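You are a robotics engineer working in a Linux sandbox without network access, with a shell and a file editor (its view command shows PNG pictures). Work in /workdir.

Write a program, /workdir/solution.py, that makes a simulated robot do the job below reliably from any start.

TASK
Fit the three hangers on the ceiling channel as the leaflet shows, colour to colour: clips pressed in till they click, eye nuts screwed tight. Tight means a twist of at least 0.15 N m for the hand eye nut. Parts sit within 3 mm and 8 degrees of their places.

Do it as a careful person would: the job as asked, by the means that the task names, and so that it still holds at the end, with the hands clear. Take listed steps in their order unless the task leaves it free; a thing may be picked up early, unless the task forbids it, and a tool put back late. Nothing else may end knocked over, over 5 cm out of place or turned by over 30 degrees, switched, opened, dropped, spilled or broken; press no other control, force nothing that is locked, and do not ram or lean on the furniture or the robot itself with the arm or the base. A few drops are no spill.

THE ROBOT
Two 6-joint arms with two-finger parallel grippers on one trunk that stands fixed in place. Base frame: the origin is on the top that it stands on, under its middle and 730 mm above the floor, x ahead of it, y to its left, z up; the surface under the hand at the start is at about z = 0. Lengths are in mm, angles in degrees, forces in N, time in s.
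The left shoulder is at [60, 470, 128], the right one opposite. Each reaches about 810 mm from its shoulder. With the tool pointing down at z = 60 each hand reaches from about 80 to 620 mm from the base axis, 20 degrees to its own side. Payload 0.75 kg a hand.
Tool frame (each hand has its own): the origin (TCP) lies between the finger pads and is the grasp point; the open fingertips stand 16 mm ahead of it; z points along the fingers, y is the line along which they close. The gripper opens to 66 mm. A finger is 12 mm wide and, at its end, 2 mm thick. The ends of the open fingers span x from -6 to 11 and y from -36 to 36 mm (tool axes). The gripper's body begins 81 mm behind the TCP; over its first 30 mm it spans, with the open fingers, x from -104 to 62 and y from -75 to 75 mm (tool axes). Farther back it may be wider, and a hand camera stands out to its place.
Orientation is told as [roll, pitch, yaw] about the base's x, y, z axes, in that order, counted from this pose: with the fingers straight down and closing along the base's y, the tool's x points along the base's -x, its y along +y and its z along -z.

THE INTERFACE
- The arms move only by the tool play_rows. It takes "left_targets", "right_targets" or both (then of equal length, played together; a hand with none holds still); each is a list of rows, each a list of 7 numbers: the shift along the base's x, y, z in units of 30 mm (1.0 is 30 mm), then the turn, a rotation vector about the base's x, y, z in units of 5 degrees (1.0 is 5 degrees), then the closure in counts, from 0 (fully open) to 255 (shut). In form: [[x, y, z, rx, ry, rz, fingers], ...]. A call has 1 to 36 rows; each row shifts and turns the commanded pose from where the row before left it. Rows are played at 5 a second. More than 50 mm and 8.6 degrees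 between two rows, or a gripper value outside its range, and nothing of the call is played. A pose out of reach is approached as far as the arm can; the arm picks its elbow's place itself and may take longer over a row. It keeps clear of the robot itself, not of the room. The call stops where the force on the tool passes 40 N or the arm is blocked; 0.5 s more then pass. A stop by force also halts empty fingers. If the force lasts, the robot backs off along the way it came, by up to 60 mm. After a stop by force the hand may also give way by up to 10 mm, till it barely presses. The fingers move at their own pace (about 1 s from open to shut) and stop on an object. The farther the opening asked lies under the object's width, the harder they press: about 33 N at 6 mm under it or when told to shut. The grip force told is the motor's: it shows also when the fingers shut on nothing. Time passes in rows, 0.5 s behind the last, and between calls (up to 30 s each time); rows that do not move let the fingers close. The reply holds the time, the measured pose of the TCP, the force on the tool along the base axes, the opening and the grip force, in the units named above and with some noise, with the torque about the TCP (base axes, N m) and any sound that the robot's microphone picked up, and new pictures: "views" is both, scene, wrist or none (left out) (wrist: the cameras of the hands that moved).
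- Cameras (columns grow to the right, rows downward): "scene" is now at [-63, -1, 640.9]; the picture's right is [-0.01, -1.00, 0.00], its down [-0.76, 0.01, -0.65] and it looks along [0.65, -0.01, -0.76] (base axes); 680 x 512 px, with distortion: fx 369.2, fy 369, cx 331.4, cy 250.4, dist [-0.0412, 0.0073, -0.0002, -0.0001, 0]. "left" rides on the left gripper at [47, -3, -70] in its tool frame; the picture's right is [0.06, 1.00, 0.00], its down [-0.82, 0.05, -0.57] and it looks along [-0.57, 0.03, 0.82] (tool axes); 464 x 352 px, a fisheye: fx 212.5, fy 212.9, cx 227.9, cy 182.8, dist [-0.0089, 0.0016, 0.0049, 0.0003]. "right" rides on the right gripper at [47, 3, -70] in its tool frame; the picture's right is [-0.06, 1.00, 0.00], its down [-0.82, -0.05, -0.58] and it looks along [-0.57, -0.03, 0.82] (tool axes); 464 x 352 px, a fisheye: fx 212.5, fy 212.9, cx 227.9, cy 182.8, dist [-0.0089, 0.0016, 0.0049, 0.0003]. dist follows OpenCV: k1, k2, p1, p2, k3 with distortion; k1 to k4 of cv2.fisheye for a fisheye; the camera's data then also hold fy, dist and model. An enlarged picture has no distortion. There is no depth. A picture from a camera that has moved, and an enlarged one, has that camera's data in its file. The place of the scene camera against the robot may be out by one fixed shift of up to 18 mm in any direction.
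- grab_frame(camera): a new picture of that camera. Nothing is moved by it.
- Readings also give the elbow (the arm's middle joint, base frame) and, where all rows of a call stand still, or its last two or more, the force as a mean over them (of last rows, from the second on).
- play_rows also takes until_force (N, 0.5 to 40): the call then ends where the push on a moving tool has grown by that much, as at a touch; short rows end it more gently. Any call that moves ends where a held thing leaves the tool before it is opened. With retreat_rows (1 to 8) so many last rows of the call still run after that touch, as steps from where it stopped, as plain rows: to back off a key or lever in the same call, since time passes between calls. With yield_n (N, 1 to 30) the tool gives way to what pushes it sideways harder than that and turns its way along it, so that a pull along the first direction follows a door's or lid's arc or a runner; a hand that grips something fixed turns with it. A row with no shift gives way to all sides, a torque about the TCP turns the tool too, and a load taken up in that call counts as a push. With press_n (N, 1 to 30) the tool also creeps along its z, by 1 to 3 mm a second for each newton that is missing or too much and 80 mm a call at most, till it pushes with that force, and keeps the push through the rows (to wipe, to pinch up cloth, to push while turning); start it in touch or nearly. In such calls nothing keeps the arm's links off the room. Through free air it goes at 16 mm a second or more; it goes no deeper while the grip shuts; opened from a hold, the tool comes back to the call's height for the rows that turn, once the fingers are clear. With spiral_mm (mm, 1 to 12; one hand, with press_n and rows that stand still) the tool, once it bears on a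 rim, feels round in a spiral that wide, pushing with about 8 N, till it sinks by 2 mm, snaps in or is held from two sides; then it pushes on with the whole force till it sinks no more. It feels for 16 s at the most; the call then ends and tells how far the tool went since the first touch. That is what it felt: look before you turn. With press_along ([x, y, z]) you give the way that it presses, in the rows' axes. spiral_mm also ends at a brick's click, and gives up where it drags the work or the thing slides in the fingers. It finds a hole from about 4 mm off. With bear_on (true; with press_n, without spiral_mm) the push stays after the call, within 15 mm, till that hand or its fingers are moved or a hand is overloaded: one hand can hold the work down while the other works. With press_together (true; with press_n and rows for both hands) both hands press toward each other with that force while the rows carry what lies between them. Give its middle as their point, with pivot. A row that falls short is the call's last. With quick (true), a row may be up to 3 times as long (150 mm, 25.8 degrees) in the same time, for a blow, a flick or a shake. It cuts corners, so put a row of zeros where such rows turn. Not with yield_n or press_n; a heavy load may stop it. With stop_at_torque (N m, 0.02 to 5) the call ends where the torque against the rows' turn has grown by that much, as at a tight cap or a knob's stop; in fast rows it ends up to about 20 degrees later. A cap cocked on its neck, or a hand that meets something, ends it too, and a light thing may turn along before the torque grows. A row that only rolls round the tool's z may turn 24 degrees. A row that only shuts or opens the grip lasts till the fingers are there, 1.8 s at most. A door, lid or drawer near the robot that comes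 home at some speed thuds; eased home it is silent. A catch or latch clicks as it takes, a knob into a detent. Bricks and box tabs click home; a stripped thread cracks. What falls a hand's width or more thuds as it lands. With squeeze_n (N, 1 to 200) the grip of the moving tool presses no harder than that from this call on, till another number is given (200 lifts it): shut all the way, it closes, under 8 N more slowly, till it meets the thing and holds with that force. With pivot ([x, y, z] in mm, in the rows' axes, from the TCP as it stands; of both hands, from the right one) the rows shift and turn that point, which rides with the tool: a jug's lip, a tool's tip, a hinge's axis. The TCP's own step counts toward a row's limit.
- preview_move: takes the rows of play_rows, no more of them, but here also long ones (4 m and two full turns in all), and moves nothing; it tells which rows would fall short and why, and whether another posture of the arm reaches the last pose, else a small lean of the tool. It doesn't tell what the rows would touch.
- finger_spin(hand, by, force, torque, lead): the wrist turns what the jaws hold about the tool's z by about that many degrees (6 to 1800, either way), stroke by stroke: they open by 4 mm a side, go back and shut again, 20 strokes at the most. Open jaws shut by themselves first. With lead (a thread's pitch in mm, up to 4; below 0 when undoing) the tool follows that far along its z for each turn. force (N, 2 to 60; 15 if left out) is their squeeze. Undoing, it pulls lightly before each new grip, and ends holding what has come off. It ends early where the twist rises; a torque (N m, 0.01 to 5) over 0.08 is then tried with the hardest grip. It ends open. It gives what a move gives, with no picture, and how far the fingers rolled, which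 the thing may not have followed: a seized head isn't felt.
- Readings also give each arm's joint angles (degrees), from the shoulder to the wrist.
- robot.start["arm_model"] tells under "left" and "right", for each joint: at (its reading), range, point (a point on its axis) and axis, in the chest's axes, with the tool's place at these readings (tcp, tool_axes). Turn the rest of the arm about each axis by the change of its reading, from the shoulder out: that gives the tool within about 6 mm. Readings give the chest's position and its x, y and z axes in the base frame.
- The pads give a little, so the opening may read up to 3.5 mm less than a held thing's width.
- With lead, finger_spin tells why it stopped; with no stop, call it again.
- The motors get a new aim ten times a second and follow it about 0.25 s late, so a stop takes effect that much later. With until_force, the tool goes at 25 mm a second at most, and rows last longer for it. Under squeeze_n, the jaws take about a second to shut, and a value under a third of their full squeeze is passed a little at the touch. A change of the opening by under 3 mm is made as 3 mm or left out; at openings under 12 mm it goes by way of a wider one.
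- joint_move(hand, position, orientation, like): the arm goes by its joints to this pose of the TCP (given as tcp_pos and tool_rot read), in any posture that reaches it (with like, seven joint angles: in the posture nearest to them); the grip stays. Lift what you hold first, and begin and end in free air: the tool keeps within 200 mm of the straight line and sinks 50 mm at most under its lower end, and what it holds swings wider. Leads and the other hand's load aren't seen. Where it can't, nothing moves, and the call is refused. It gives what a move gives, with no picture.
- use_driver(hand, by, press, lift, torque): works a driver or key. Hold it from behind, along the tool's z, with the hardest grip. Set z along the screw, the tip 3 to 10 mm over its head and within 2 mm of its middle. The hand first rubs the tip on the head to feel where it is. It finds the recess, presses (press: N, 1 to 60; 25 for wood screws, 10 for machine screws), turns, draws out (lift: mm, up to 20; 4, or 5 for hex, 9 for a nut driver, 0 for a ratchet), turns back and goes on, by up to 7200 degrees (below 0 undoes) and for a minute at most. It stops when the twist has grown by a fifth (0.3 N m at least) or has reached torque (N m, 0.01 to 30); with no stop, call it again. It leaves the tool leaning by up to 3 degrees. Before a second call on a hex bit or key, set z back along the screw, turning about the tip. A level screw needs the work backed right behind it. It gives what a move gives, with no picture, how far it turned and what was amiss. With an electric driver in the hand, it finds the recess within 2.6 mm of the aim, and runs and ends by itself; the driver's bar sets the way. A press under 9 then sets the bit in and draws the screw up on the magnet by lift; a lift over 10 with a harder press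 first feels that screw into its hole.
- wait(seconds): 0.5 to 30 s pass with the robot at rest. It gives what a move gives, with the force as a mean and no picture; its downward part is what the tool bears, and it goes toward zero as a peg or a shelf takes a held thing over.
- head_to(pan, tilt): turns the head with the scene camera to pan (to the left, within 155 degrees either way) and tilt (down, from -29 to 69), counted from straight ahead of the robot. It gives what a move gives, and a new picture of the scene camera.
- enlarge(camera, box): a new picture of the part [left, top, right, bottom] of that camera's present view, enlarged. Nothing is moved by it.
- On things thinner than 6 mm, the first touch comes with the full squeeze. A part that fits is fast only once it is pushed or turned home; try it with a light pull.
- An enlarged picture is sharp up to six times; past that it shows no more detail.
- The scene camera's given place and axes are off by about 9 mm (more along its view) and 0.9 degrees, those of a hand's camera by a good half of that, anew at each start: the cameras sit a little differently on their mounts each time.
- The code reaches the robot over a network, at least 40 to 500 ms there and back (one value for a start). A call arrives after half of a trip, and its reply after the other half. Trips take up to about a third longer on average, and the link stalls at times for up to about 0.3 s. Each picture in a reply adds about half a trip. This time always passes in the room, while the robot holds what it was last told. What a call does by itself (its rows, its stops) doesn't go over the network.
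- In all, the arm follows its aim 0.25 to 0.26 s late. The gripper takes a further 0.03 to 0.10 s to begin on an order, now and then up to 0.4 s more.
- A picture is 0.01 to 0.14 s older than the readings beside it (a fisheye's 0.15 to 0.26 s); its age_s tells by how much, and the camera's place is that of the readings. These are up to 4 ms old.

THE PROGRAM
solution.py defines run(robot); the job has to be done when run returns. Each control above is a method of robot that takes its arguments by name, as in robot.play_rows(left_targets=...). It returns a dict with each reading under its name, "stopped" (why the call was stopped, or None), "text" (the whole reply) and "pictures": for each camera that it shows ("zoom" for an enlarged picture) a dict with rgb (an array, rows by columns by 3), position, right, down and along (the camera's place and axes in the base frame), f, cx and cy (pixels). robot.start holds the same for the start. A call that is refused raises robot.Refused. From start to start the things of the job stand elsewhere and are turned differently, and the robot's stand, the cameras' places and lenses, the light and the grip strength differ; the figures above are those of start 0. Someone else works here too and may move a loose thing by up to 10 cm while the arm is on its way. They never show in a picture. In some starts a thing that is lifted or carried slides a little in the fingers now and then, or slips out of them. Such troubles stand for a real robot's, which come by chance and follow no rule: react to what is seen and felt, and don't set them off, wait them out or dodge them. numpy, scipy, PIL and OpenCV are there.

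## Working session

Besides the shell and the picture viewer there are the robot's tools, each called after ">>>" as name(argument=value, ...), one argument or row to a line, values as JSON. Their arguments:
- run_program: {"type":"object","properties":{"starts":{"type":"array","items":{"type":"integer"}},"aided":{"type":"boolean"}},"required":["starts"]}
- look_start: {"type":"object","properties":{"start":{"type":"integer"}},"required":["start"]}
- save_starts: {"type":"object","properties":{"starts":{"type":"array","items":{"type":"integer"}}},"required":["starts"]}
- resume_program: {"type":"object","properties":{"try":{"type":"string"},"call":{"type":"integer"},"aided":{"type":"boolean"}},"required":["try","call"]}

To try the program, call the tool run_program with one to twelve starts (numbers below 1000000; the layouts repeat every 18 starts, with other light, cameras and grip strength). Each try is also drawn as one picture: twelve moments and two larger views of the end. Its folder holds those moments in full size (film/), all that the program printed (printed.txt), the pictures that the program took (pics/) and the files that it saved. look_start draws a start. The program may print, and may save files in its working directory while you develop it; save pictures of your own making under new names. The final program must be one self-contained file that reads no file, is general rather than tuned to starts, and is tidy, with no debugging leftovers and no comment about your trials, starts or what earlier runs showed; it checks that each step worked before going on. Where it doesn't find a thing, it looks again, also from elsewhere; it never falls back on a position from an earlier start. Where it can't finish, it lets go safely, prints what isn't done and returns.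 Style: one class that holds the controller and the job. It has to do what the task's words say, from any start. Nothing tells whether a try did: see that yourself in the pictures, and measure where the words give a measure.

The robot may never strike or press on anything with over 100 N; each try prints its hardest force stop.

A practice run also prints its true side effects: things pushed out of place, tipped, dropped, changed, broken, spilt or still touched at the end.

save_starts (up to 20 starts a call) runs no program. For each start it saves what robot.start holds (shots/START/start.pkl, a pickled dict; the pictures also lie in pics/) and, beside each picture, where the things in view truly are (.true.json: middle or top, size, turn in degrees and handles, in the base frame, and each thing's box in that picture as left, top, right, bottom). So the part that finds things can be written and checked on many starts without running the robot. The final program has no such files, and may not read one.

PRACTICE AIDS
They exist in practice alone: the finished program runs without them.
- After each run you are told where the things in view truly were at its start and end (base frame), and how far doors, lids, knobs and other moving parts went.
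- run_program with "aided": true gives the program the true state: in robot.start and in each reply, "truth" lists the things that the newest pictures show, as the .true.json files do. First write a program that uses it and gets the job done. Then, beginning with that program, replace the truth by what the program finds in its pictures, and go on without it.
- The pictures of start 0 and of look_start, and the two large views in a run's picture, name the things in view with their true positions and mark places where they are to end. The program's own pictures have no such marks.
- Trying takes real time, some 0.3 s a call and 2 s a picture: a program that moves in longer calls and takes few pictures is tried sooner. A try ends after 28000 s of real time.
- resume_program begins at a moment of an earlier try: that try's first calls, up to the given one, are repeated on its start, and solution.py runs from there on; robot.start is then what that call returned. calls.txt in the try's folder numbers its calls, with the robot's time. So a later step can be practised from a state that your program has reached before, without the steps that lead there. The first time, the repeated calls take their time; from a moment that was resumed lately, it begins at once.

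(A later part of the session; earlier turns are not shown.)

```bash
cd /workdir; cat src/e_robot.py | head -520
```

```text
# ---------------------------------------------------------------- the controller and the job

SLACK = np.array([0.31, 0.5, 0.43, 0.17, 0.12, 0.28])  # how far a moving joint trails its command
DROOP = np.array([0, 0.15, 0.14, 0.7, 0.6, 0])  # how far a joint hangs under its command, per N m of the arm's weight
COMPLIANCE = 0.21  # how far a joint gives way to a push, per N m
ROW_UNITS = np.array([30, 30, 30, 5, 5, 5])
SIDE = {"left": 1, "right": -1}
HOP = 12.0
FIRST_TURN, LAST_TURN = -160.0, 165.0  # where the last joint begins and ends screwing
TIGHT = 0.33  # N m as read, of which the wrist's own friction is about 0.05
SQUEEZE = {"clip": 200, "damper": 9, "nut": 200}
STAND_OFF, HOVER = 45.0, 40.0  # how far from a part the hand looks at it, and how high a held part waits over its place
# Where the right hand looks at the texture to learn its errors: x, y, z, yaw, and lean about its own x and y.
LESSONS = ((250, -380, 210, 0, 0, 0), (290, -260, 190, 70, 20, 0), (230, -160, 180, 150, 0, 15),
           (250, -120, 170, 40, -20, -30), (210, -200, 170, -50, -25, 0), (290, -330, 160, -110, 0, -20),
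           (330, -300, 160, -10, 30, -35))

# Where the right hand looks for parts that the scene camera does not show: x, y and yaw.
LOOKOUTS = ((290, -420, 0), (270, -230, 20), (230, -100, 50), (300, -250, 130), (330, -400, -70), (200, -200, 170))


def eased(length, pace):
    """The distances after each row of a move that speeds up to pace and slows down again."""
    count = 1
    while True:
        rows = np.arange(count)
        speeds = np.minimum(pace, np.minimum(0.2 * (rows + 1), 0.04 * (count - rows) ** 1.6))
        if speeds.sum() >= length:
            return np.cumsum(speeds) * length / speeds.sum()
        count += 1


def look_out(kind, goal, grip):
    """The place for a held part from which the hand's camera sees both the part and its goal."""
    return shifted(goal, (ENTRY[kind] + 22) * EZ - 30 * (goal @ inverse(grip))[:3, 0])


def holding(hand, joints):
    """The command that holds the joints at these angles."""
    return joints - DROOP * gravity_torques(hand, joints)


class Setback(Exception):
    """A step did not work out."""


class HangerFitter:
    def __init__(self, robot):
        self.robot, self.reading, self.heard = robot, robot.start, ""
        self.arms = {}
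        for hand in HANDS:
            arm = self.arms[hand] = Record(closure=0, errors=np.zeros(21), sightings=[], held=None)
            self.take_reading(hand)
            self.guess_command(hand)
            arm.lens = make_view(robot.start["pictures"][hand])
            arm.mount = inverse(forward(hand, arm.joints)) @ arm.lens.told
        self.scene = make_view(robot.start["pictures"]["scene"])
        self.board = self.chart = None
        self.parts, self.seats, self.cloth, self.working = [], {}, [], None
        self.floor = [obstacle(TABLE, room=0.4)]
        self.fixtures = [obstacle(MAST, pose(position=(-60, 0, 0)))] + [
            obstacle(ARM_FOOT, pose(position=SHOULDER[hand] * [1, 1, 0])) for hand in HANDS]

    # ------------------------------------------------------------ readings and moves

    def call(self, name, **arguments):
        try:
            reply = getattr(self.robot, name)(**arguments)
        except self.robot.Refused as refusal:
            raise Setback(f"{name} was refused: {refusal}") from None
        self.heard += reply.get("heard") or ""
        if "right_tcp_pos" in reply:
            self.reading = reply
            for hand in HANDS:
                self.take_reading(hand)
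        return reply

    def told_tool(self, hand):
        rotation = Rotation.from_euler("xyz", self.reading[hand + "_tool_rot"], degrees=True).as_matrix()
        return pose(rotation @ DOWN, self.reading[hand + "_tcp_pos"])

    def take_reading(self, hand):
        """Updates the joints, which the tool's pose tells more finely than their own readings."""
        coarse = np.delete(self.reading[hand + "_joint angles"], 2) * ([-1, 1, 1, -1, 1, -1] if hand == "left" else 1)
        fine = backward(hand, self.told_tool(hand))
        self.arms[hand].joints = fine if fine is not None and np.abs(fine - coarse).max() < 1.5 else coarse

    def guess_command(self, hand):
        """At the start and after a stop the commanded pose is known only roughly."""
        arm = self.arms[hand]
        arm.command, arm.aim, arm.lead, arm.anchored = self.told_tool(hand), arm.joints, 0, False

    def anchor(self, hand):
        """Commands a pose just over the tool's, from which the rows can be counted exactly."""
        arm, command = self.arms[hand], shifted(self.told_tool(hand), 6 * EZ)
        try:
            reply = self.call("joint_move", hand=hand, position=command[:3, 3].tolist(),
                              orientation=self.reading[hand + "_tool_rot"], like=self.reading[hand + "_joint angles"])
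        except Setback:
            return
        self.guess_command(hand)
        if not reply["stopped"]:
            arm.command, arm.anchored = command, True

    def tool(self, hand):
        return true_tool(hand, self.arms[hand].errors, self.arms[hand].joints)

    def opening(self, hand):
        return self.reading[hand + "_grip_width"]

    def send(self, hand, aims, **options):
        """Plays commanded joint angles as rows, in the steps that the robot resolves, and gives the last reply."""
        arm = self.arms[hand]
        for first in range(0, len(aims), 36):
            rows, command = [], arm.command
            for aim in aims[first:first + 36]:
                step = gap(command, forward(hand, aim))
                step = np.r_[step[:3].round(1), step[3:].round(2)]
                rows.append((step / ROW_UNITS).tolist() + [arm.closure])
                command = nudged(command, step)
            reply = self.call("play_rows", **{hand + "_targets": rows}, **options)
            arm.command, arm.aim, arm.lead = command, aim, 0
            if reply["stopped"]:
                self.guess_command(hand)
                self.log("STOPPED", reply["stopped"], reply[hand + "_force"], reply[hand + "_moment"])
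                if "stop_at_torque" not in options:
                    raise Setback(reply["stopped"])
                break
        return reply

    def follow(self, hand, path, pace=0.8):
        """Eases through joint angles, making up for each joint's droop and for its slack in the way that it goes."""
        path = np.vstack([self.arms[hand].joints, path])
        dense, leads = [path[0]], [np.zeros(6)]
        for a, b in zip(path, path[1:]):
            count = int(np.abs(b - a).max() / 4) + 1
            dense += [a + (b - a) * (i + 1) / count for i in range(count)]
            share = np.clip((b - a) / 0.06, -1, 1)
            leads += [SLACK * share + leads[-1] * (1 - np.abs(share)) * 0.5] * count
        poses = [forward(hand, q) for q in dense]
        steps = np.array([gap(a, b) for a, b in zip(poses, poses[1:])])
        sizes = np.max([norm(steps[:, :3]) / 40, norm(steps[:, 3:]) / 6.5, np.abs(np.diff(dense, axis=0)).max(1) / 12], 0)
        lengths = np.r_[0, np.cumsum(sizes + 1e-6)]
        times = eased(lengths[-1], pace)
        wanted = np.array([np.interp(times, lengths, column) for column in np.transpose(dense)]).T
        aims = [holding(hand, q) + leads[i] for q, i in zip(wanted, np.searchsorted(lengths, times - 1e-9))]
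        self.send(hand, aims + aims[-1:])
        self.arms[hand].lead = leads[-1]

    def slopes(self, hand, tip):
        """How a frame that rides on the tool moves for a degree of each joint."""
        arm, at = self.arms[hand], self.tool(hand) @ tip
        return np.array([gap(at, true_tool(hand, arm.errors, arm.joints + 0.1 * e) @ tip) * 10 for e in np.eye(6)]).T

    def remedy(self, hand, tip, step):
        """The change of the joints that makes a small step; the first joint is too coarse for that."""
        weights = np.array([1, 1, 1, 0.6, 0.6, 0.6])
        return np.r_[0, np.linalg.lstsq(self.slopes(hand, tip)[:, 1:] * weights[:, None], step * weights, rcond=None)[0]]

    def hop(self, hand, joints, tip):
        """Rises a little and comes down to joint angles with the joints sliding, so that friction acts alike each time."""
        slopes, rise = self.slopes(hand, tip) * np.c_[[1, 1, 1, 1.5, 1.5, 1.5]], np.array([0.0, -1, -1, 0, 0, 0])
        level = np.delete(slopes, 2, 0)
        rise[3:5] = -np.linalg.lstsq(level[:, 3:5], level @ rise, rcond=None)[0]
        rise *= HOP / (slopes @ rise)[2]
        sweep = np.where(np.abs(rise) < 0.6, [0, 0, 0, 0.6, 0.6, 0] * np.where(rise < 0, -1, 1), 0)
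        lead = SLACK * np.sign(rise + sweep)
        left = joints - self.arms[hand].joints
        end = holding(hand, joints) + np.where(lead, 0, SLACK * np.sign(left) * (np.abs(left) > 0.15))
        top = end + rise + sweep + lead
        down = [end - lead + share * rise + max(2 * share - 1, 0) * sweep for share in np.linspace(5 / 6, 0, 6)]
        self.send(hand, [(self.arms[hand].aim + top) / 2, top, top] + down + down[-1:])
        self.arms[hand].lead = -lead

    def settle(self, hand, goal, tip=np.eye(4), within=1.0, height=1.2, tries=5):
        """Hops till a frame that rides on the tool lands within so many mm of a pose; gives the joint angles to ask for."""
        arm, joints = self.arms[hand], self.joints_at(hand, goal @ inverse(tip))
        for count in range(tries):
            if abs(joints[0] - arm.joints[0]) < 0.3:
                joints = joints + self.remedy(hand, tip, self.slopes(hand, tip)[:, 0] * (joints[0] - arm.joints[0]))
                joints[0] = arm.joints[0]
            self.hop(hand, joints, tip)
            error = gap(self.tool(hand) @ tip, goal)
            self.log("  hop", error, self.reading[hand + "_force"])
            joints = joints + self.remedy(hand, tip, error) / (1 + 0.4 * min(count, 2))
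            joints[0] = arm.joints[0]
            if norm(error[:2]) < within and abs(error[2]) < height:
                break
        return joints

    def joints_at(self, hand, tool):
        joints = joints_for(hand, self.arms[hand].errors, tool)
        if joints is None:
            raise Setback("a place is out of reach")
        return joints

    def line(self, hand, goal, pace=0.4):
        """Moves the tool straight to a true pose."""
        start = self.tool(hand)
        step = gap(start, goal)
        count = int(max(norm(step[:3]) / 15, norm(step[3:]) / 6)) + 1
        path = [self.joints_at(hand, nudged(start, step * (i + 1) / count)) for i in range(count)]
        self.follow(hand, path, pace)

    def grip(self, hand, opening, **options):
        arm = self.arms[hand]
        arm.closure = int(round(255 * (1 - np.clip(opening / FULL_OPENING, 0, 1))))
        self.send(hand, [arm.aim - arm.lead] * 2, **options)

    # ------------------------------------------------------------ planning

    def things(self, but=None):
        loose = [obstacle(SHAPES[part.kind], part.place) for part in self.parts if part is not but]
        return self.fixtures + self.cloth + loose

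    def moving_points(self, hand, joints):
        """The points of an arm and of what it holds, and the room that they need."""
        arm = self.arms[hand]
        points, needs = arm_points(hand, joints + arm.errors[3:9], self.opening(hand))
        points = points + arm.errors[:3]
        if arm.held:
            load = carry(true_tool(hand, arm.errors, joints) @ arm.held.grip, corners_of(SHAPES[arm.held.kind]))
            points, needs = np.vstack([points, load]), np.r_[needs, np.zeros(len(load))]
        return points, needs

    def travel(self, hand, goal):
        """Moves the tool to a pose on the lowest way that keeps well clear of everything."""
        arm = self.arms[hand]
        if not arm.anchored:
            self.anchor(hand)
        start, end = arm.joints, self.joints_at(hand, goal)
        things = self.floor + self.things(but=arm.held)
        far = norm(gap(self.tool(hand), goal)[:3]) > 90 or np.abs(end - start).max() > 60

        def between(a, b, spacing):
            return np.linspace(a, b, int(np.abs(b - a) @ [1, 1, 1, 0.4, 0.4, 0.25] / spacing) + 2)

        def room(*path):
            return min(clearance(things, *self.moving_points(hand, q))
                       for a, b in zip(path, path[1:]) for q in between(a, b, 2.5))

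        middle = between(start, end, 10)
        lows = np.array([self.moving_points(hand, q)[0][:, 2].min() for q in middle])
        ends, ways = [min(room(q, q), 20) - 2 for q in (start, end)], []
        for height, pull in ((0, 0), (68, 0), (92, 0), (125, 20), (170, 60), (230, 100), (280, 180))[far * (2 - bool(arm.held)):]:
            lifts = np.maximum(np.linspace(lows[0], lows[-1], len(lows)), height) - lows
            path = [raised(hand, q, lift, pull) for q, lift in zip(middle, lifts)]
            spare = min(room(start, path[0]) - ends[0], room(path[-1], end) - ends[1], room(*path) - (18 if far else min(ends)))
            ways.append((spare, path + [end]))
            if spare >= 0:
                break
        spare, path = max(ways, key=lambda way: way[0])
        self.log("  travel", hand, len(ways), round(spare, 1), np.round(ends, 1), end)
        if spare < -14:
            raise Setback("there is no free way")
        self.follow(hand, path)

    def ranked(self, choices, things, keep=0.004, sink=0.0):
        """The choices of hand, hold and place that leave the hand room to come and go, the best first."""
        for choice in choices:
            arm = self.arms[choice.hand]
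            choice.tool = choice.place @ choice.hold.tool
            choice.joints = joints_for(choice.hand, arm.errors, choice.tool)
            choice.cost += choice.hold.cost + 0.15 * max(20 - joint_margin(choice.joints), 0)
            if np.isfinite(choice.cost):
                choice.cost += keep * np.abs(choice.joints - arm.joints).sum()
        waiting, good = sorted((c for c in choices if joint_margin(c.joints) > 1), key=lambda c: -c.cost), []
        while waiting or good:
            good.sort(key=lambda c: -c.cost)
            if good and (not waiting or good[-1].cost <= waiting[-1].cost):
                yield good.pop()
                continue
            choice = waiting.pop()
            room = self.room_for(choice, things, sink)
            if room > -1.5:
                choice.cost += 0.8 * max(5 - room, 0)
                good.append(choice)

    def room_for(self, choice, things, sink):
        hand, errors, least = choice.hand, self.arms[choice.hand].errors, np.inf
        for tool in [backed(choice.tool, d) for d in (0, 12, 27, STAND_OFF)] + [shifted(choice.tool, HOVER * EZ)]:
            joints = joints_for(hand, errors, tool)
            if joint_margin(joints) < 1 or np.abs(joints - choice.joints).max() > 45:
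                return -np.inf
            points, needs = arm_points(hand, joints + errors[3:9], choice.hold.opening)
            points = points + (tool - forward(hand, joints + errors[3:9]))[:3, 3]
            if least < -1.5 or clearance(self.floor, points - sink * EZ, needs, 1) < 0:
                return -np.inf
            least = min(least, clearance(things, points, needs, 6))
        return least

    def fitted(self, colour):
        return [part for kind in SHAPES for part in self.parts if (part.kind, part.on) == (kind, colour)]

    def target(self, kind, colour):
        """Where a part is to end on the hanger of a colour."""
        below = self.fitted(colour)
        return (below[0].place if below else self.seats[colour]) @ pose(position=STACK[kind] * EZ)

    def reaches_down(self, hand, point):
        tool = pointing_down(point, heading(point - SHOULDER[hand]))
        return joint_margin(joints_for(hand, self.arms[hand].errors, tool)) > 6

    def free_spots(self, part, things, origin, target, hands):
        """Flat, free spots near the way from origin to target where one of the hands reaches, each with its cost."""
        up, spots = (GRIP_HEIGHT[part.kind] + STAND_OFF) * EZ, []
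        for spot in carry(self.board, grid(np.arange(-238, 110, 28), np.arange(-385, 386, 35), 0)).reshape(-1, 3):
            spot[2] = ground(self.board, spot)
            room, way = clearance(things, spot[None] + 12 * EZ, most=55), norm(spot - origin)
            reach = min((norm(spot - SHOULDER[h]) for h in hands if self.reaches_down(h, spot + up)), default=None)
            if reach and abs(beyond_board(self.board, spot)) > 32 and room > 34 and way > 40:
                spots.append(((way + norm(spot - target)) / 150 + max(reach - 500, 0) / 60 + 0.1 * (55 - room), spot))
        return sorted(spots, key=lambda each: each[0])[:24]

    def goals(self, kind, colour, hand, grasp):
        """The ways in which a part may be turned on its hanger when a hand holds it so."""
        target, errors = self.target(kind, colour), self.arms[hand].errors
        joints = joints_for(hand, errors, target @ grasp.tool)
        if joints is None:
            return []
        yaws = {"clip": (0, 180), "damper": range(0, 360, 30), "nut": (joints[5] - FIRST_TURN,)}[kind]
        goals = [target @ pose(turn(EZ, yaw)) for yaw in yaws]
        looks = [joints_for(hand, errors, look_out(kind, goal, inverse(grasp.tool)) @ grasp.tool) for goal in goals]
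        return [(0.1 * max(20 - joint_margin(q), 0), goal) for goal, q in zip(goals, looks) if joint_margin(q) > 3]

    def plan(self, part, colour, keep=0.004, things=None):
        """How to take a part, and where to: to its hanger, or else stood up on a free spot, or else laid on one."""
        things, looks_ahead = things or self.things(but=part), things is not None
        sink = np.clip(clearance(self.floor, carry(part.place, corners_of(SHAPES[part.kind]))) + 0.4, -4, 2)

        def stages():
            yield fitting_holds(part), None
            target = self.target(part.kind, colour)[:3, 3]
            hands = [h for h in HANDS if self.reaches_down(h, target + (GRIP_HEIGHT[part.kind] + STAND_OFF) * EZ)]
            spots, holds = self.free_spots(part, things, centre_of(part), target, hands), moving_holds(part)
            for rotation, usable in ((np.eye(3), list(filter(stands_up, holds))), (part.place[:3, :3], holds)):
                yield usable, places_on(part.kind, rotation, spots)

        for stage, (holds, places) in enumerate(islice(stages(), 2 if looks_ahead else 3)):
            picks = [Record(hand=hand, hold=grasp, place=part.place, cost=0) for hand in HANDS for grasp in holds]
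            for pick in islice(self.ranked(picks, things, keep, sink), 12 if stage else 40):
                drops = [Record(hand=pick.hand, hold=pick.hold, place=place, cost=cost)
                         for cost, place in (places if stage else self.goals(part.kind, colour, pick.hand, pick.hold))]
                for drop in islice(self.ranked(drops, things), 30):
                    if stage < 2 or self.plan(Record(kind=part.kind, place=drop.place), colour, things=things):
                        self.log("plan", part.kind, colour, "stage", stage, pick.hand, "%.1f %.1f" % (pick.cost, drop.cost), pick.joints.round(), drop.joints.round(), drop.place[:3, 3].round())
                        return Record(hand=pick.hand, hold=pick.hold, tool=pick.tool, goal=drop.place, final=not stage)
        return None

    # ------------------------------------------------------------ looking

    def enlarge(self, camera, box):
        return make_view(self.call("enlarge", camera=camera, box=[int(x) for x in box])["pictures"]["zoom"])

    def scene_tiles(self, region, zoom):
        """Enlarged pictures of the scene camera that together show the points of a region."""
        pixels = np.clip(project(self.scene, region), 0, self.scene.size)
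        size, low, high = self.scene.size / zoom, pixels.min(0), pixels.max(0)
        counts = np.maximum(np.ceil((high - low - size) / (0.88 * size)), 0).astype(int) + 1
        corners = [np.linspace(a, b - s, n) if n > 1 else [(a + b - s) / 2]
                   for a, b, s, n in zip(low, high, size, counts)]
        views = []
        for corner in grid(*corners, 0).reshape(-1, 3)[:, :2]:
            corner = np.clip(corner, 0, self.scene.size - size)
            if (np.abs(pixels - corner - size / 2) <= size / 2).all(1).any():
                views.append(self.enlarge("scene", np.r_[corner, corner + size]))
                views[-1].pose = self.scene.pose
        return views

    def scene_views(self, board):
        region = carry(board, grid(np.linspace(-280, 215, 9), np.linspace(-500, 540, 15), 0)).reshape(-1, 3)
        return self.scene_tiles(region, 1000 / self.scene.focal[0])

    def survey(self):
        """Finds the board and the marks, corrects the scene camera by the board and maps the texture on and round it."""
        for pan, tilt in ((-8, 56), (10, 50), (-28, 50), (-8, 66)):
            self.scene = make_view(self.call("head_to", pan=pan, tilt=tilt)["pictures"]["scene"])
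            board, clearness = find_board([self.scene])
            views = self.scene_views(board) if clearness > 0.3 else None
            if views and camera_from_board(views, board) > 0.75:
                self.seats = find_seats(views, board)
                if len(self.seats) == len(COLOURS):
                    break
        else:
            raise Setback("the channel with its three marks is not to be seen")
        self.scene.pose, self.board, self.chart = views[0].pose, board, make_map(views, board)
        self.floor.append(obstacle(BOARD, board, 0.4))
        self.fixtures += [obstacle(CHANNEL, board), obstacle(PEGS, board, 1.5),
                          obstacle(LEAFLET, find_leaflet(self.scene, board), 4)]

    def screens(self, parts):
        """The known things that are not to be taken for a loose part in a picture."""
        feet = [([rod(105, 0, 150)], pose(position=SHOULDER[hand] * [1, 1, 0]), None) for hand in HANDS]
        marks = [(SEAT[:1], seat, colour) for colour, seat in self.seats.items()]
        return [(CHANNEL, self.board, None)] + feet + marks + [(SHAPES[p.kind], p.place, p.colour) for p in parts]

    def missing(self, parts):
        wanted = [(kind, None if kind == "nut" else colour) for kind in SHAPES for colour in COLOURS]
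        for part in parts:
            wanted.remove((part.kind, part.colour))
        return wanted

    def scan(self, views):
        """Finds the loose parts and the cloth anew. A part that does not show is taken to be hidden where it was."""
        before, fitted = self.parts, [part for part in self.parts if part.on]
        self.parts = fitted + find_parts(views, self.board, self.missing(fitted), self.screens(fitted))
        for part in before:
            if (part.kind, part.colour) in self.missing(self.parts) and all(
                    norm(centre_of(part) - centre_of(other)) > 25 for other in self.parts):
                self.parts.append(part)
        self.cloth = [obstacle(shape) for shape in find_cloth(views, self.board, self.screens(self.parts))]
        self.log("scan", *["%s %s %s %d %.2f%s;" % (p.kind, p.colour, centre_of(p).round()[:2], tilt_of(p.place), p.fit, " OLD" * any(p is q for q in before)) for p in self.parts if not p.on])

    def search(self):
        """Looks for missing parts from elsewhere, with the hands' cameras."""
        for hand, (x, y, yaw) in product(HANDS, LOOKOUTS):
            if not self.missing(self.parts):
                break
            self.use(hand)
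            self.grip(hand, FULL_OPENING)
            self.travel(hand, pointing_down((x, -SIDE[hand] * y, 215), -SIDE[hand] * yaw))
            self.sight(hand)
            width = self.arms[hand].lens.size[0]
            views = [self.hand_view(hand, (left, 0, left + 240, 240)) for left in (width / 2 - 200, width / 2 - 40)]
            self.parts += find_parts(views, self.board, self.missing(self.parts), self.screens(self.parts))
            self.log("search", hand, x, y, self.missing(self.parts), view=views[0])

    def camera(self, hand):
        arm = self.arms[hand]
        return self.tool(hand) @ true_mount(arm.mount, arm.errors)

    def hand_view(self, hand, box=None):
        if box is None:
            view = make_view(self.call("grab_frame", camera=hand)["pictures"][hand])
        else:
            view = self.enlarge(hand, box)
        view.pose = self.camera(hand)
        view.hidden = finger_mask(view, self.tool(hand), self.opening(hand))
        return view

    def sight(self, hand):
        """Finds the hand camera's true pose from the texture, and learns the arm's errors from it."""
        arm, view = self.arms[hand], self.hand_view(hand)
        expected = view.pose
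        spread = locate_camera(self.chart, view, lost=len(arm.sightings) < 4)
        if spread is not None:
            weight = np.linalg.cholesky(np.linalg.inv(spread + SIGHTING_NOISE)).T
            arm.sightings.append(Record(joints=arm.joints, torques=gravity_torques(hand, arm.joints),
                                        camera=view.pose, weight=weight))
            arm.errors = fit_errors(hand, arm.mount, arm.sightings, arm.errors)
            self.log("sight", hand, gap(expected, view.pose), gap(self.camera(hand), view.pose))
        view.pose = self.camera(hand)
        return spread is not None

    def close_view(self, hand, points, margin=8.0):
        """An enlarged picture of the hand camera that shows points and so many mm round them."""
        lens = self.arms[hand].lens
        lens.pose = self.camera(hand)
        pixels = project(lens, points)
        low, high = pixels.min(0), pixels.max(0)
        half = (high - low).max() / 2 + margin * lens.focal[0] / norm(points - lens.pose[:3, 3]).min()
        half = np.clip(half, 40, 130)
        middle = np.clip((low + high) / 2, half, lens.size - half)
        return self.hand_view(hand, np.r_[middle - half, middle + half])

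    def forget(self, part):
        self.parts = [other for other in self.parts if other is not part]

    def inspect(self, hand, part):
        """Finds a part's place anew from near by."""
        self.sight(hand)
        view = self.close_view(hand, carry(part.place, corners_of(SHAPES[part.kind])), 18)
        others = self.screens([other for other in self.parts if other is not part])
        found = best_part([view] + part.views, close_up([view], centre_of(part)), part.kind, part.colour, self.board, others, part.place)
        self.log("inspect", part.kind, centre_of(found) - centre_of(part), "tilt %.1f fit %.2f edges %.2f" % (tilt_of(found.place), found.fit, found.edges), view=view, shapes=[(SHAPES[part.kind], found.place)])
        if found.fit < 0.36:
            self.forget(part)
            raise Setback(f"the {part.kind} is no longer where it was seen")
        part.place = found.place

    def measure_grip(self, hand):
        """Finds how the held part sits between the fingers."""
        part, tool = self.arms[hand].held, self.tool(hand)
        shape = SHAPES[part.kind]
        view = self.close_view(hand, carry(tool @ part.grip, corners_of(shape)), 10)
        view.pose = inverse(tool) @ view.pose
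        grip, share = find_grip(shape, part.colour, part.grip, view)
        self.log("grip", part.kind, gap(part.grip, grip), "%.2f" % share, view=view, shapes=[(shape, grip)], prior=part.grip, kind=part.kind, colour=part.colour)
        if share < 0.45:
            raise Setback(f"the {part.kind} does not show between the fingers as it should")
        part.grip = grip

    def measure_hanger(self, hand, colour, count):
        """The place of a hanger with so many parts, or of its seat if there are none; None if it does not show so."""
        shape, place = (hanger_shape(count), self.fitted(colour)[0].place) if count else (SEAT, self.seats[colour])
        view = self.close_view(hand, carry(place, corners_of(shape if count else shape[:1])), 8 if count else 16)
        held = [(SHAPES[part.kind], self.tool(hand) @ part.grip) for part in [self.arms[hand].held] if part]
        spread = np.array([3, 3, 1 if count else 0.15, 0.2, 0.2, 1])
        found, share = fit_edges(shape, place, [view], spread, (3, 2, 1.2, 0.8, 0.5), held)
        self.log("hanger", count, gap(place, found), round(share, 2), view=view, shapes=[(shape, found)], count=count, prior=place, held=held)
        return found if share > 0.5 else None

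    # ------------------------------------------------------------ handling

    def park(self, hand):
        self.travel(hand, pointing_down((270, 540 * SIDE[hand], 280)))

    def learn(self, hand):
        """Looks at the texture from several poses, which tells where the hand truly is."""
        mirror = np.array([1, -SIDE[hand], 1])
        for x, y, z, yaw, roll, pitch in LESSONS:
            yaw, roll = yaw * mirror[1], roll * mirror[1]
            self.travel(hand, pose(turn(EZ, yaw) @ turn((roll, pitch, 0)) @ DOWN, mirror * (x, y, z)))
            self.sight(hand)
        if len(self.arms[hand].sightings) < 4:
            raise Setback(f"the {hand} hand's camera does not find its place")

    def use(self, hand):
```

```bash
cd /workdir; sed -n '520,900p' src/e_robot.py
```

```text
    def use(self, hand):
        """Makes a hand the working one, with the other out of its way."""
        if self.working != hand:
            if self.working:
                self.park(self.working)
            self.working = hand
            if len(self.arms[hand].sightings) < 4:
                self.learn(hand)

    def approach(self, part, colour, plan):
        """Brings a hand before a part, and gives the plan that still holds when it has looked from there."""
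        for _ in range(4):
            if plan is None:
                raise Setback(f"a {part.kind} lies where no hand can take it")
            hand, ready = plan.hand, backed(plan.tool, STAND_OFF)
            self.use(hand)
            self.grip(hand, plan.hold.opening)
            self.travel(hand, ready)
            self.inspect(hand, part)
            plan = self.plan(part, colour, keep=0.1)
            if plan and plan.hand == hand:
                step = gap(ready, backed(plan.tool, STAND_OFF))
                if norm(step[:3]) < 14 and norm(step[3:]) < 14:
                    return plan
        raise Setback(f"the {part.kind} does not show in one place")

    def close_on(self, hand, part, tool, grasp):
        """Closes the fingers on a part from the tool's pose before it."""
        self.grip(hand, grasp.opening)
        self.line(hand, backed(tool, 30))
        self.line(hand, backed(tool, 5), 0.3)
        self.settle(hand, tool)
        self.grip(hand, 0, squeeze_n=SQUEEZE[part.kind])
        self.log("closed", self.opening(hand), self.reading[hand + "_grasp_force"], gap(self.tool(hand), tool))
        part.hold, part.grip = grasp, inverse(grasp.tool)
        part.grip[[0, 2], 3] += carry(inverse(self.tool(hand)), tool[:3, 3])[[0, 2]]
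        if not self.holds(hand, part):
            self.release(hand, part)
            raise Setback(f"the fingers did not close on the {part.kind} as they should")

    def holds(self, hand, part):
        return -4.5 < self.opening(hand) - part.hold.width < 2.5

    def pick(self, part, plan):
        self.close_on(plan.hand, part, plan.tool, plan.hold)
        self.arms[plan.hand].held = part
        self.line(plan.hand, shifted(self.tool(plan.hand), HOVER * EZ))
        self.check_hold(plan.hand)

    def check_hold(self, hand):
        part = self.arms[hand].held
        if not self.holds(hand, part):
            raise Setback(f"the {part.kind} has slipped in the fingers")

    def bring(self, hand, place):
        """Carries the held part to a place in the air, and measures how it is held there."""
        part = self.arms[hand].held
        self.travel(hand, place @ inverse(part.grip))
        self.check_hold(hand)
        self.sight(hand)
        self.measure_grip(hand)

    def height_over(self, hand, goal):
        return (self.tool(hand) @ self.arms[hand].held.grip)[2, 3] - goal[2, 3]

    def press(self, hand, force):
        """Strains the joints so that the tool bears straight down with about that force."""
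        arm = self.arms[hand]
        links, change = link_poses(hand, arm.joints), (self.reading[hand + "_force"] - force * EZ) * [0.5, 0.5, 1]
        torques = [np.cross(links[-1][:3, 3] - link[:3, 3], change) @ link[:3, :3] @ axis / 1000
                   for link, axis in zip(links, AXES)]
        reply = self.send(hand, np.linspace(arm.aim, arm.aim + COMPLIANCE * np.array(torques), 3)[1:])
        self.log("  press", force, self.tool(hand)[:3, 3], reply[hand + "_force"], reply.get("heard") or "")

    def meets(self, hand, force, within):
        """Whether the tool, pushed down or pulled up with a light force, is held within so many mm."""
        start = self.tool(hand)[2, 3]
        for _ in range(8):
            before = self.tool(hand)[2, 3]
            self.press(hand, force)
            if abs(self.tool(hand)[2, 3] - start) > within:
                break
            if self.reading[hand + "_force"][2] / force > 0.7 and abs(self.tool(hand)[2, 3] - before) < 0.6:
                return True
        return False

    def spin(self, hand, to, rate, **options):
        """Turns the tool about its own z, till the last joint reads so many degrees."""
        aim = self.arms[hand].aim
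        angles = np.linspace(aim[5], to, int(abs(to - aim[5]) / rate) + 2)[1:]
        return self.send(hand, [np.r_[aim[:5], angle] for angle in angles], **options)

    def release(self, hand, part):
        self.arms[hand].held = None
        self.grip(hand, part.hold.opening)
        self.line(hand, backed(self.tool(hand), STAND_OFF), 0.3)

    def set_down(self, hand, place, above=3.0):
        """Lowers the held part from over a place till it bears on the ground, and lets go."""
        part = self.arms[hand].held
        self.line(hand, shifted(place, above * EZ) @ inverse(part.grip), 0.3)
        for _ in range(3):
            if self.meets(hand, 5, above + 10):
                break
        self.press(hand, 0)
        part.place, part.views = self.tool(hand) @ part.grip, []
        self.log("set down", gap(place, part.place))
        self.release(hand, part)

    def put_away(self, hand):
        """Sets the held part down, upright if it can be, on a free spot near by. Its grip need not be known well."""
        part = self.arms[hand].held
        at, things = self.tool(hand) @ part.grip, self.things(but=part)
        grasp = Record(tool=inverse(part.grip), opening=part.hold.opening, cost=0)
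        spots = self.free_spots(part, things, at[:3, 3], at[:3, 3], [hand])
        for rotation in (np.eye(3), at[:3, :3])[not stands_up(grasp):]:
            drops = [Record(hand=hand, hold=grasp, place=place, cost=cost) for cost, place in places_on(part.kind, rotation, spots)]
            for drop in islice(self.ranked(drops, things, 0.03), 1):
                self.travel(hand, shifted(drop.tool, HOVER * EZ))
                return self.set_down(hand, drop.place, 18)
        raise Setback(f"there is no free spot for the {part.kind}")

    # ------------------------------------------------------------ fitting

    def aim(self, hand, goal, colour):
        """Measures the held part and its hanger from beside it, and brings it over its place; gives that place."""
        part, below = self.arms[hand].held, self.fitted(colour)
        self.bring(hand, look_out(part.kind, goal, part.grip))
        axis = part.grip[:3, 2]
        off_axis = norm(np.cross(part.grip[:3, 3] + GRIP_HEIGHT[part.kind] * axis, axis))
        if angle_between(axis, -EZ) > (4 if part.kind == "nut" else 8) or off_axis > (3 if part.kind == "nut" else 6):
            raise Setback(f"the {part.kind} sits askew in the fingers")
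        found = self.measure_hanger(hand, colour, len(below))
        if found is None:
            raise Setback(f"the {colour} hanger does not look as it should")
        goal = found @ inverse(below[0].place if below else self.seats[colour]) @ goal
        self.line(hand, shifted(goal, (ENTRY[part.kind] + HOP) * EZ) @ inverse(part.grip))
        return goal

    def entries(self, hand, goal, colour):
        """Sets the held part on its hanger again and again, feeling round; gives its place whenever it goes in."""
        part = self.arms[hand].held
        entry = ENTRY[part.kind]
        for radius in (1.0, 2.0):
            place = self.aim(hand, goal, colour)
            joints = self.settle(hand, shifted(place, (entry + 4) * EZ), part.grip, 0.8, 2, 4)
            for offset in np.vstack([np.zeros((2, 3)), radius * circle(4) @ goal[:3, :3].T]):
                self.hop(hand, joints + self.remedy(hand, part.grip, np.r_[offset - 6 * EZ, 0, 0, 0]), part.grip)
                miss = gap(self.tool(hand) @ part.grip, shifted(place, offset))
                self.log("  attempt", offset, miss, self.reading[hand + "_force"])
                joints = joints + 0.4 * self.remedy(hand, part.grip, miss * [1, 1, 0, 0, 0, 0])
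                self.meets(hand, 5, self.height_over(hand, place) - entry + 5)
                self.log("  height", round(self.height_over(hand, place) - entry, 1))
                if self.height_over(hand, place) < entry - 2.7:
                    yield shifted(place, offset)
                    self.line(hand, shifted(place, (entry + 4) * EZ) @ inverse(part.grip), 0.2)
                    self.line(hand, shifted(place, (entry + 6) * EZ) @ inverse(part.grip))
                else:
                    self.press(hand, 0)
            self.line(hand, shifted(self.tool(hand), 20 * EZ))
        raise Setback(f"the {part.kind} does not go on")

    def fit_clip(self, hand, goal, colour):
        """Presses the held clip into the channel till it clicks."""
        part = self.arms[hand].held
        for place in self.entries(hand, goal, colour):
            self.heard = ""
            self.line(hand, shifted(place, 2 * EZ) @ inverse(part.grip), 0.2)
            self.log("down", gap(place, self.tool(hand) @ part.grip))
            for force in (8, 14, 18, 22, 26, 29, 32, 34):
                clicked = "snap" in self.heard or "click" in self.heard
                self.press(hand, force)
                if clicked:
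                    part.on, part.place = colour, shifted(place, self.height_over(hand, place) * EZ)
                    self.log("clicked", force, gap(place, self.tool(hand) @ part.grip))
                    self.press(hand, 0)
                    return self.release(hand, part)
            self.press(hand, 0)

    def fit_damper(self, hand, goal, colour):
        """Slides the held damper down the stud into the clip's cup."""
        part = self.arms[hand].held
        place = next(self.entries(hand, goal, colour))
        for height in (22, 15, 8, 1):
            self.line(hand, shifted(place, height * EZ) @ inverse(part.grip), 0.2)
            self.log("down", gap(place, self.tool(hand) @ part.grip), self.reading[hand + "_force"])
            if self.reading[hand + "_force"][2] > 9:
                break
        self.meets(hand, 5, 8)
        self.press(hand, 0)
        part.place = place
        self.release(hand, part)
        for pushes_left in (2, 1, 0):
            if self.measure_hanger(hand, colour, 2) is not None:
                part.on = colour
                return
            if pushes_left:
                self.push_damper(hand, place @ part.hold.tool)
        self.forget(part)
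        raise Setback("the damper is not in its cup")

    def push_damper(self, hand, tool):
        """Pushes a damper down with the fingertips, one on each side of the stud."""
        self.line(hand, backed(tool, 62))
        self.grip(hand, 14)
        for height in range(54, 11, -6):
            self.line(hand, backed(tool, height), 0.2)
            if self.reading[hand + "_force"][2] > 12:
                break
        self.line(hand, backed(tool, 62))
        self.grip(hand, 50)

    def fit_nut(self, hand, goal, colour):
        """Starts the held nut on the stud and screws it tight."""
        part = self.arms[hand].held
        for place in self.entries(hand, goal, colour):
            self.spin(hand, LAST_TURN, 12, stop_at_torque=0.2)
            self.press(hand, 0)
            if self.meets(hand, -5, 3):
                part.on, part.place, part.tight, self.arms[hand].held = colour, place, False, None
                return self.tighten(hand, part)
            self.log("no thread")
            self.line(hand, shifted(self.tool(hand), 12 * EZ), 0.2)
            self.spin(hand, FIRST_TURN, 20)

    def tighten(self, hand, part):
        """Screws the nut between the fingers on by half turns, and then in short steps till it is tight."""
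        arm, bears = self.arms[hand], False
        for _ in range(60):
            part.place = pose(turn(EZ, heading(self.tool(hand)[:3, 0])), part.place[:3, 3])
            if arm.joints[5] > LAST_TURN - 8:
                self.press(hand, 0)
                self.grip(hand, 46)
                self.spin(hand, arm.joints[5] - 180, 20)
                self.settle(hand, pointing_down(part.place[:3, 3] + 68 * EZ, heading(-self.tool(hand)[:3, 0])), within=1.5, height=2, tries=3)
                self.grip(hand, 0)
                if not self.holds(hand, part):
                    break
            if bears:
                self.spin(hand, arm.aim[5] + 8, 4)
            stopped = not bears and self.spin(hand, LAST_TURN, 12, stop_at_torque=0.15)["stopped"]
            twist = self.reading[hand + "_moment"][2]
            self.log("twist", round(arm.joints[5]), twist, self.opening(hand), gap(part.place, self.tool(hand))[:3], self.reading[hand + "_force"])
            if bears and twist > TIGHT:
                part.tight = True
                break
            bears = bool(stopped) or twist > 0.12
        part.place = pose(turn(EZ, heading(self.tool(hand)[:3, 0])), part.place[:3, 3])
        self.press(hand, 0)
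        self.release(hand, part)
        if not part.tight:
            raise Setback("the nut is not tight yet")

    def retighten(self, part):
        """Takes hold of a nut that is on its stud, and screws it tight."""
        things = self.things(but=part)
        picks = [Record(hand=hand, hold=grasp, place=part.place, cost=0) for hand in HANDS for grasp in fitting_holds(part)]
        for pick in islice(self.ranked(picks, things), 1):
            self.use(pick.hand)
            self.grip(pick.hand, pick.hold.opening)
            self.travel(pick.hand, backed(pick.tool, STAND_OFF))
            self.close_on(pick.hand, part, pick.tool, pick.hold)
            return self.tighten(pick.hand, part)
        raise Setback("no hand reaches the nut")

    # ------------------------------------------------------------ the job

    def is_done(self, kind, colour):
        return any(part.kind == kind and (kind != "nut" or part.tight) for part in self.fitted(colour))

    def choose(self, kind, colour):
        """A loose part for the hanger of a colour, and a plan for it."""
        def loose():
            return [part for part in self.parts if part.kind == kind and part.colour in (colour, None) and not part.on]

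        if not loose():
            self.search()
        for part in sorted(loose(), key=lambda p: (tilt_of(p.place) > 45, norm(centre_of(p) - self.seats[colour][:3, 3]))):
            plan = self.plan(part, colour)
            if plan:
                return part, plan
        raise Setback(f"no {kind} is to be seen where a hand can take it")

    def fit(self, kind, colour):
        """Fits one part, first standing it up or moving it where it can be taken from above."""
        if len(self.fitted(colour)) == len(SHAPES):
            return self.retighten(self.fitted(colour)[-1])
        for _ in range(5):
            part, plan = self.choose(kind, colour)
            plan = self.approach(part, colour, plan)
            self.pick(part, plan)
            if plan.final:
                fitting = {"clip": self.fit_clip, "damper": self.fit_damper, "nut": self.fit_nut}[kind]
                return fitting(plan.hand, plan.goal, colour)
            self.bring(plan.hand, shifted(plan.goal, HOVER * EZ))
            self.set_down(plan.hand, plan.goal)
        raise Setback(f"the {kind} does not come to stand where it can be taken")

    def withdraw(self):
        """Lets go safely of what the working hand holds, and takes the hand out of the way."""
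        hand = self.working
        for _ in range(3 * bool(hand)):
            arm = self.arms[hand]
            part = arm.held
            try:
                if part and self.opening(hand) < 2.5:
                    self.forget(part)
                    arm.held = None
                elif part and not part.on:
                    self.follow(hand, [raised(hand, arm.joints, HOVER, 0)], 0.3)
                    self.put_away(hand)
                elif part or self.reading[hand + "_grasp_force"] > 3 and self.opening(hand) > 2.5:
                    arm.held = None
                    self.grip(hand, self.opening(hand) + 20)
                if self.tool(hand)[2, 3] < 170:
                    self.follow(hand, [raised(hand, arm.joints, HOVER, 0)], 0.3)
                return self.park(hand)
            except Setback as setback:
                print(f"drawing back: {setback}")

    def look_again(self):
        self.withdraw()
        self.scan(self.scene_views(self.board))

    def fit_all(self, kind):
        """Fits a kind of part on every hanger, coming back to those that gave trouble."""
        for colour in COLOURS * 6:
            if not self.is_done(kind, colour):
                try:
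                    self.fit(kind, colour)
                    self.log("DONE", kind, colour)
                except Setback as setback:
                    print(f"{colour} {kind}: {setback}; looking again")
                    self.log("SETBACK", kind, colour, setback)
                    self.look_again()
        if not all(self.is_done(kind, colour) for colour in COLOURS):
            raise Setback(f"not every {kind} could be fitted")

    def run(self):
        try:
            for hand in HANDS:
                self.park(hand)
            self.survey()
            for kind in SHAPES:
                self.look_again()
                self.fit_all(kind)
        except Setback as setback:
            print(f"stopping: {setback}")
        self.withdraw()
        left = [f"{colour} {kind}" for kind in SHAPES for colour in COLOURS if not self.is_done(kind, colour)]
        print("not done: " + ", ".join(left) if left else "all three hangers are fitted and their nuts are tight")

    def log(self, *a, **k):
        pass
```

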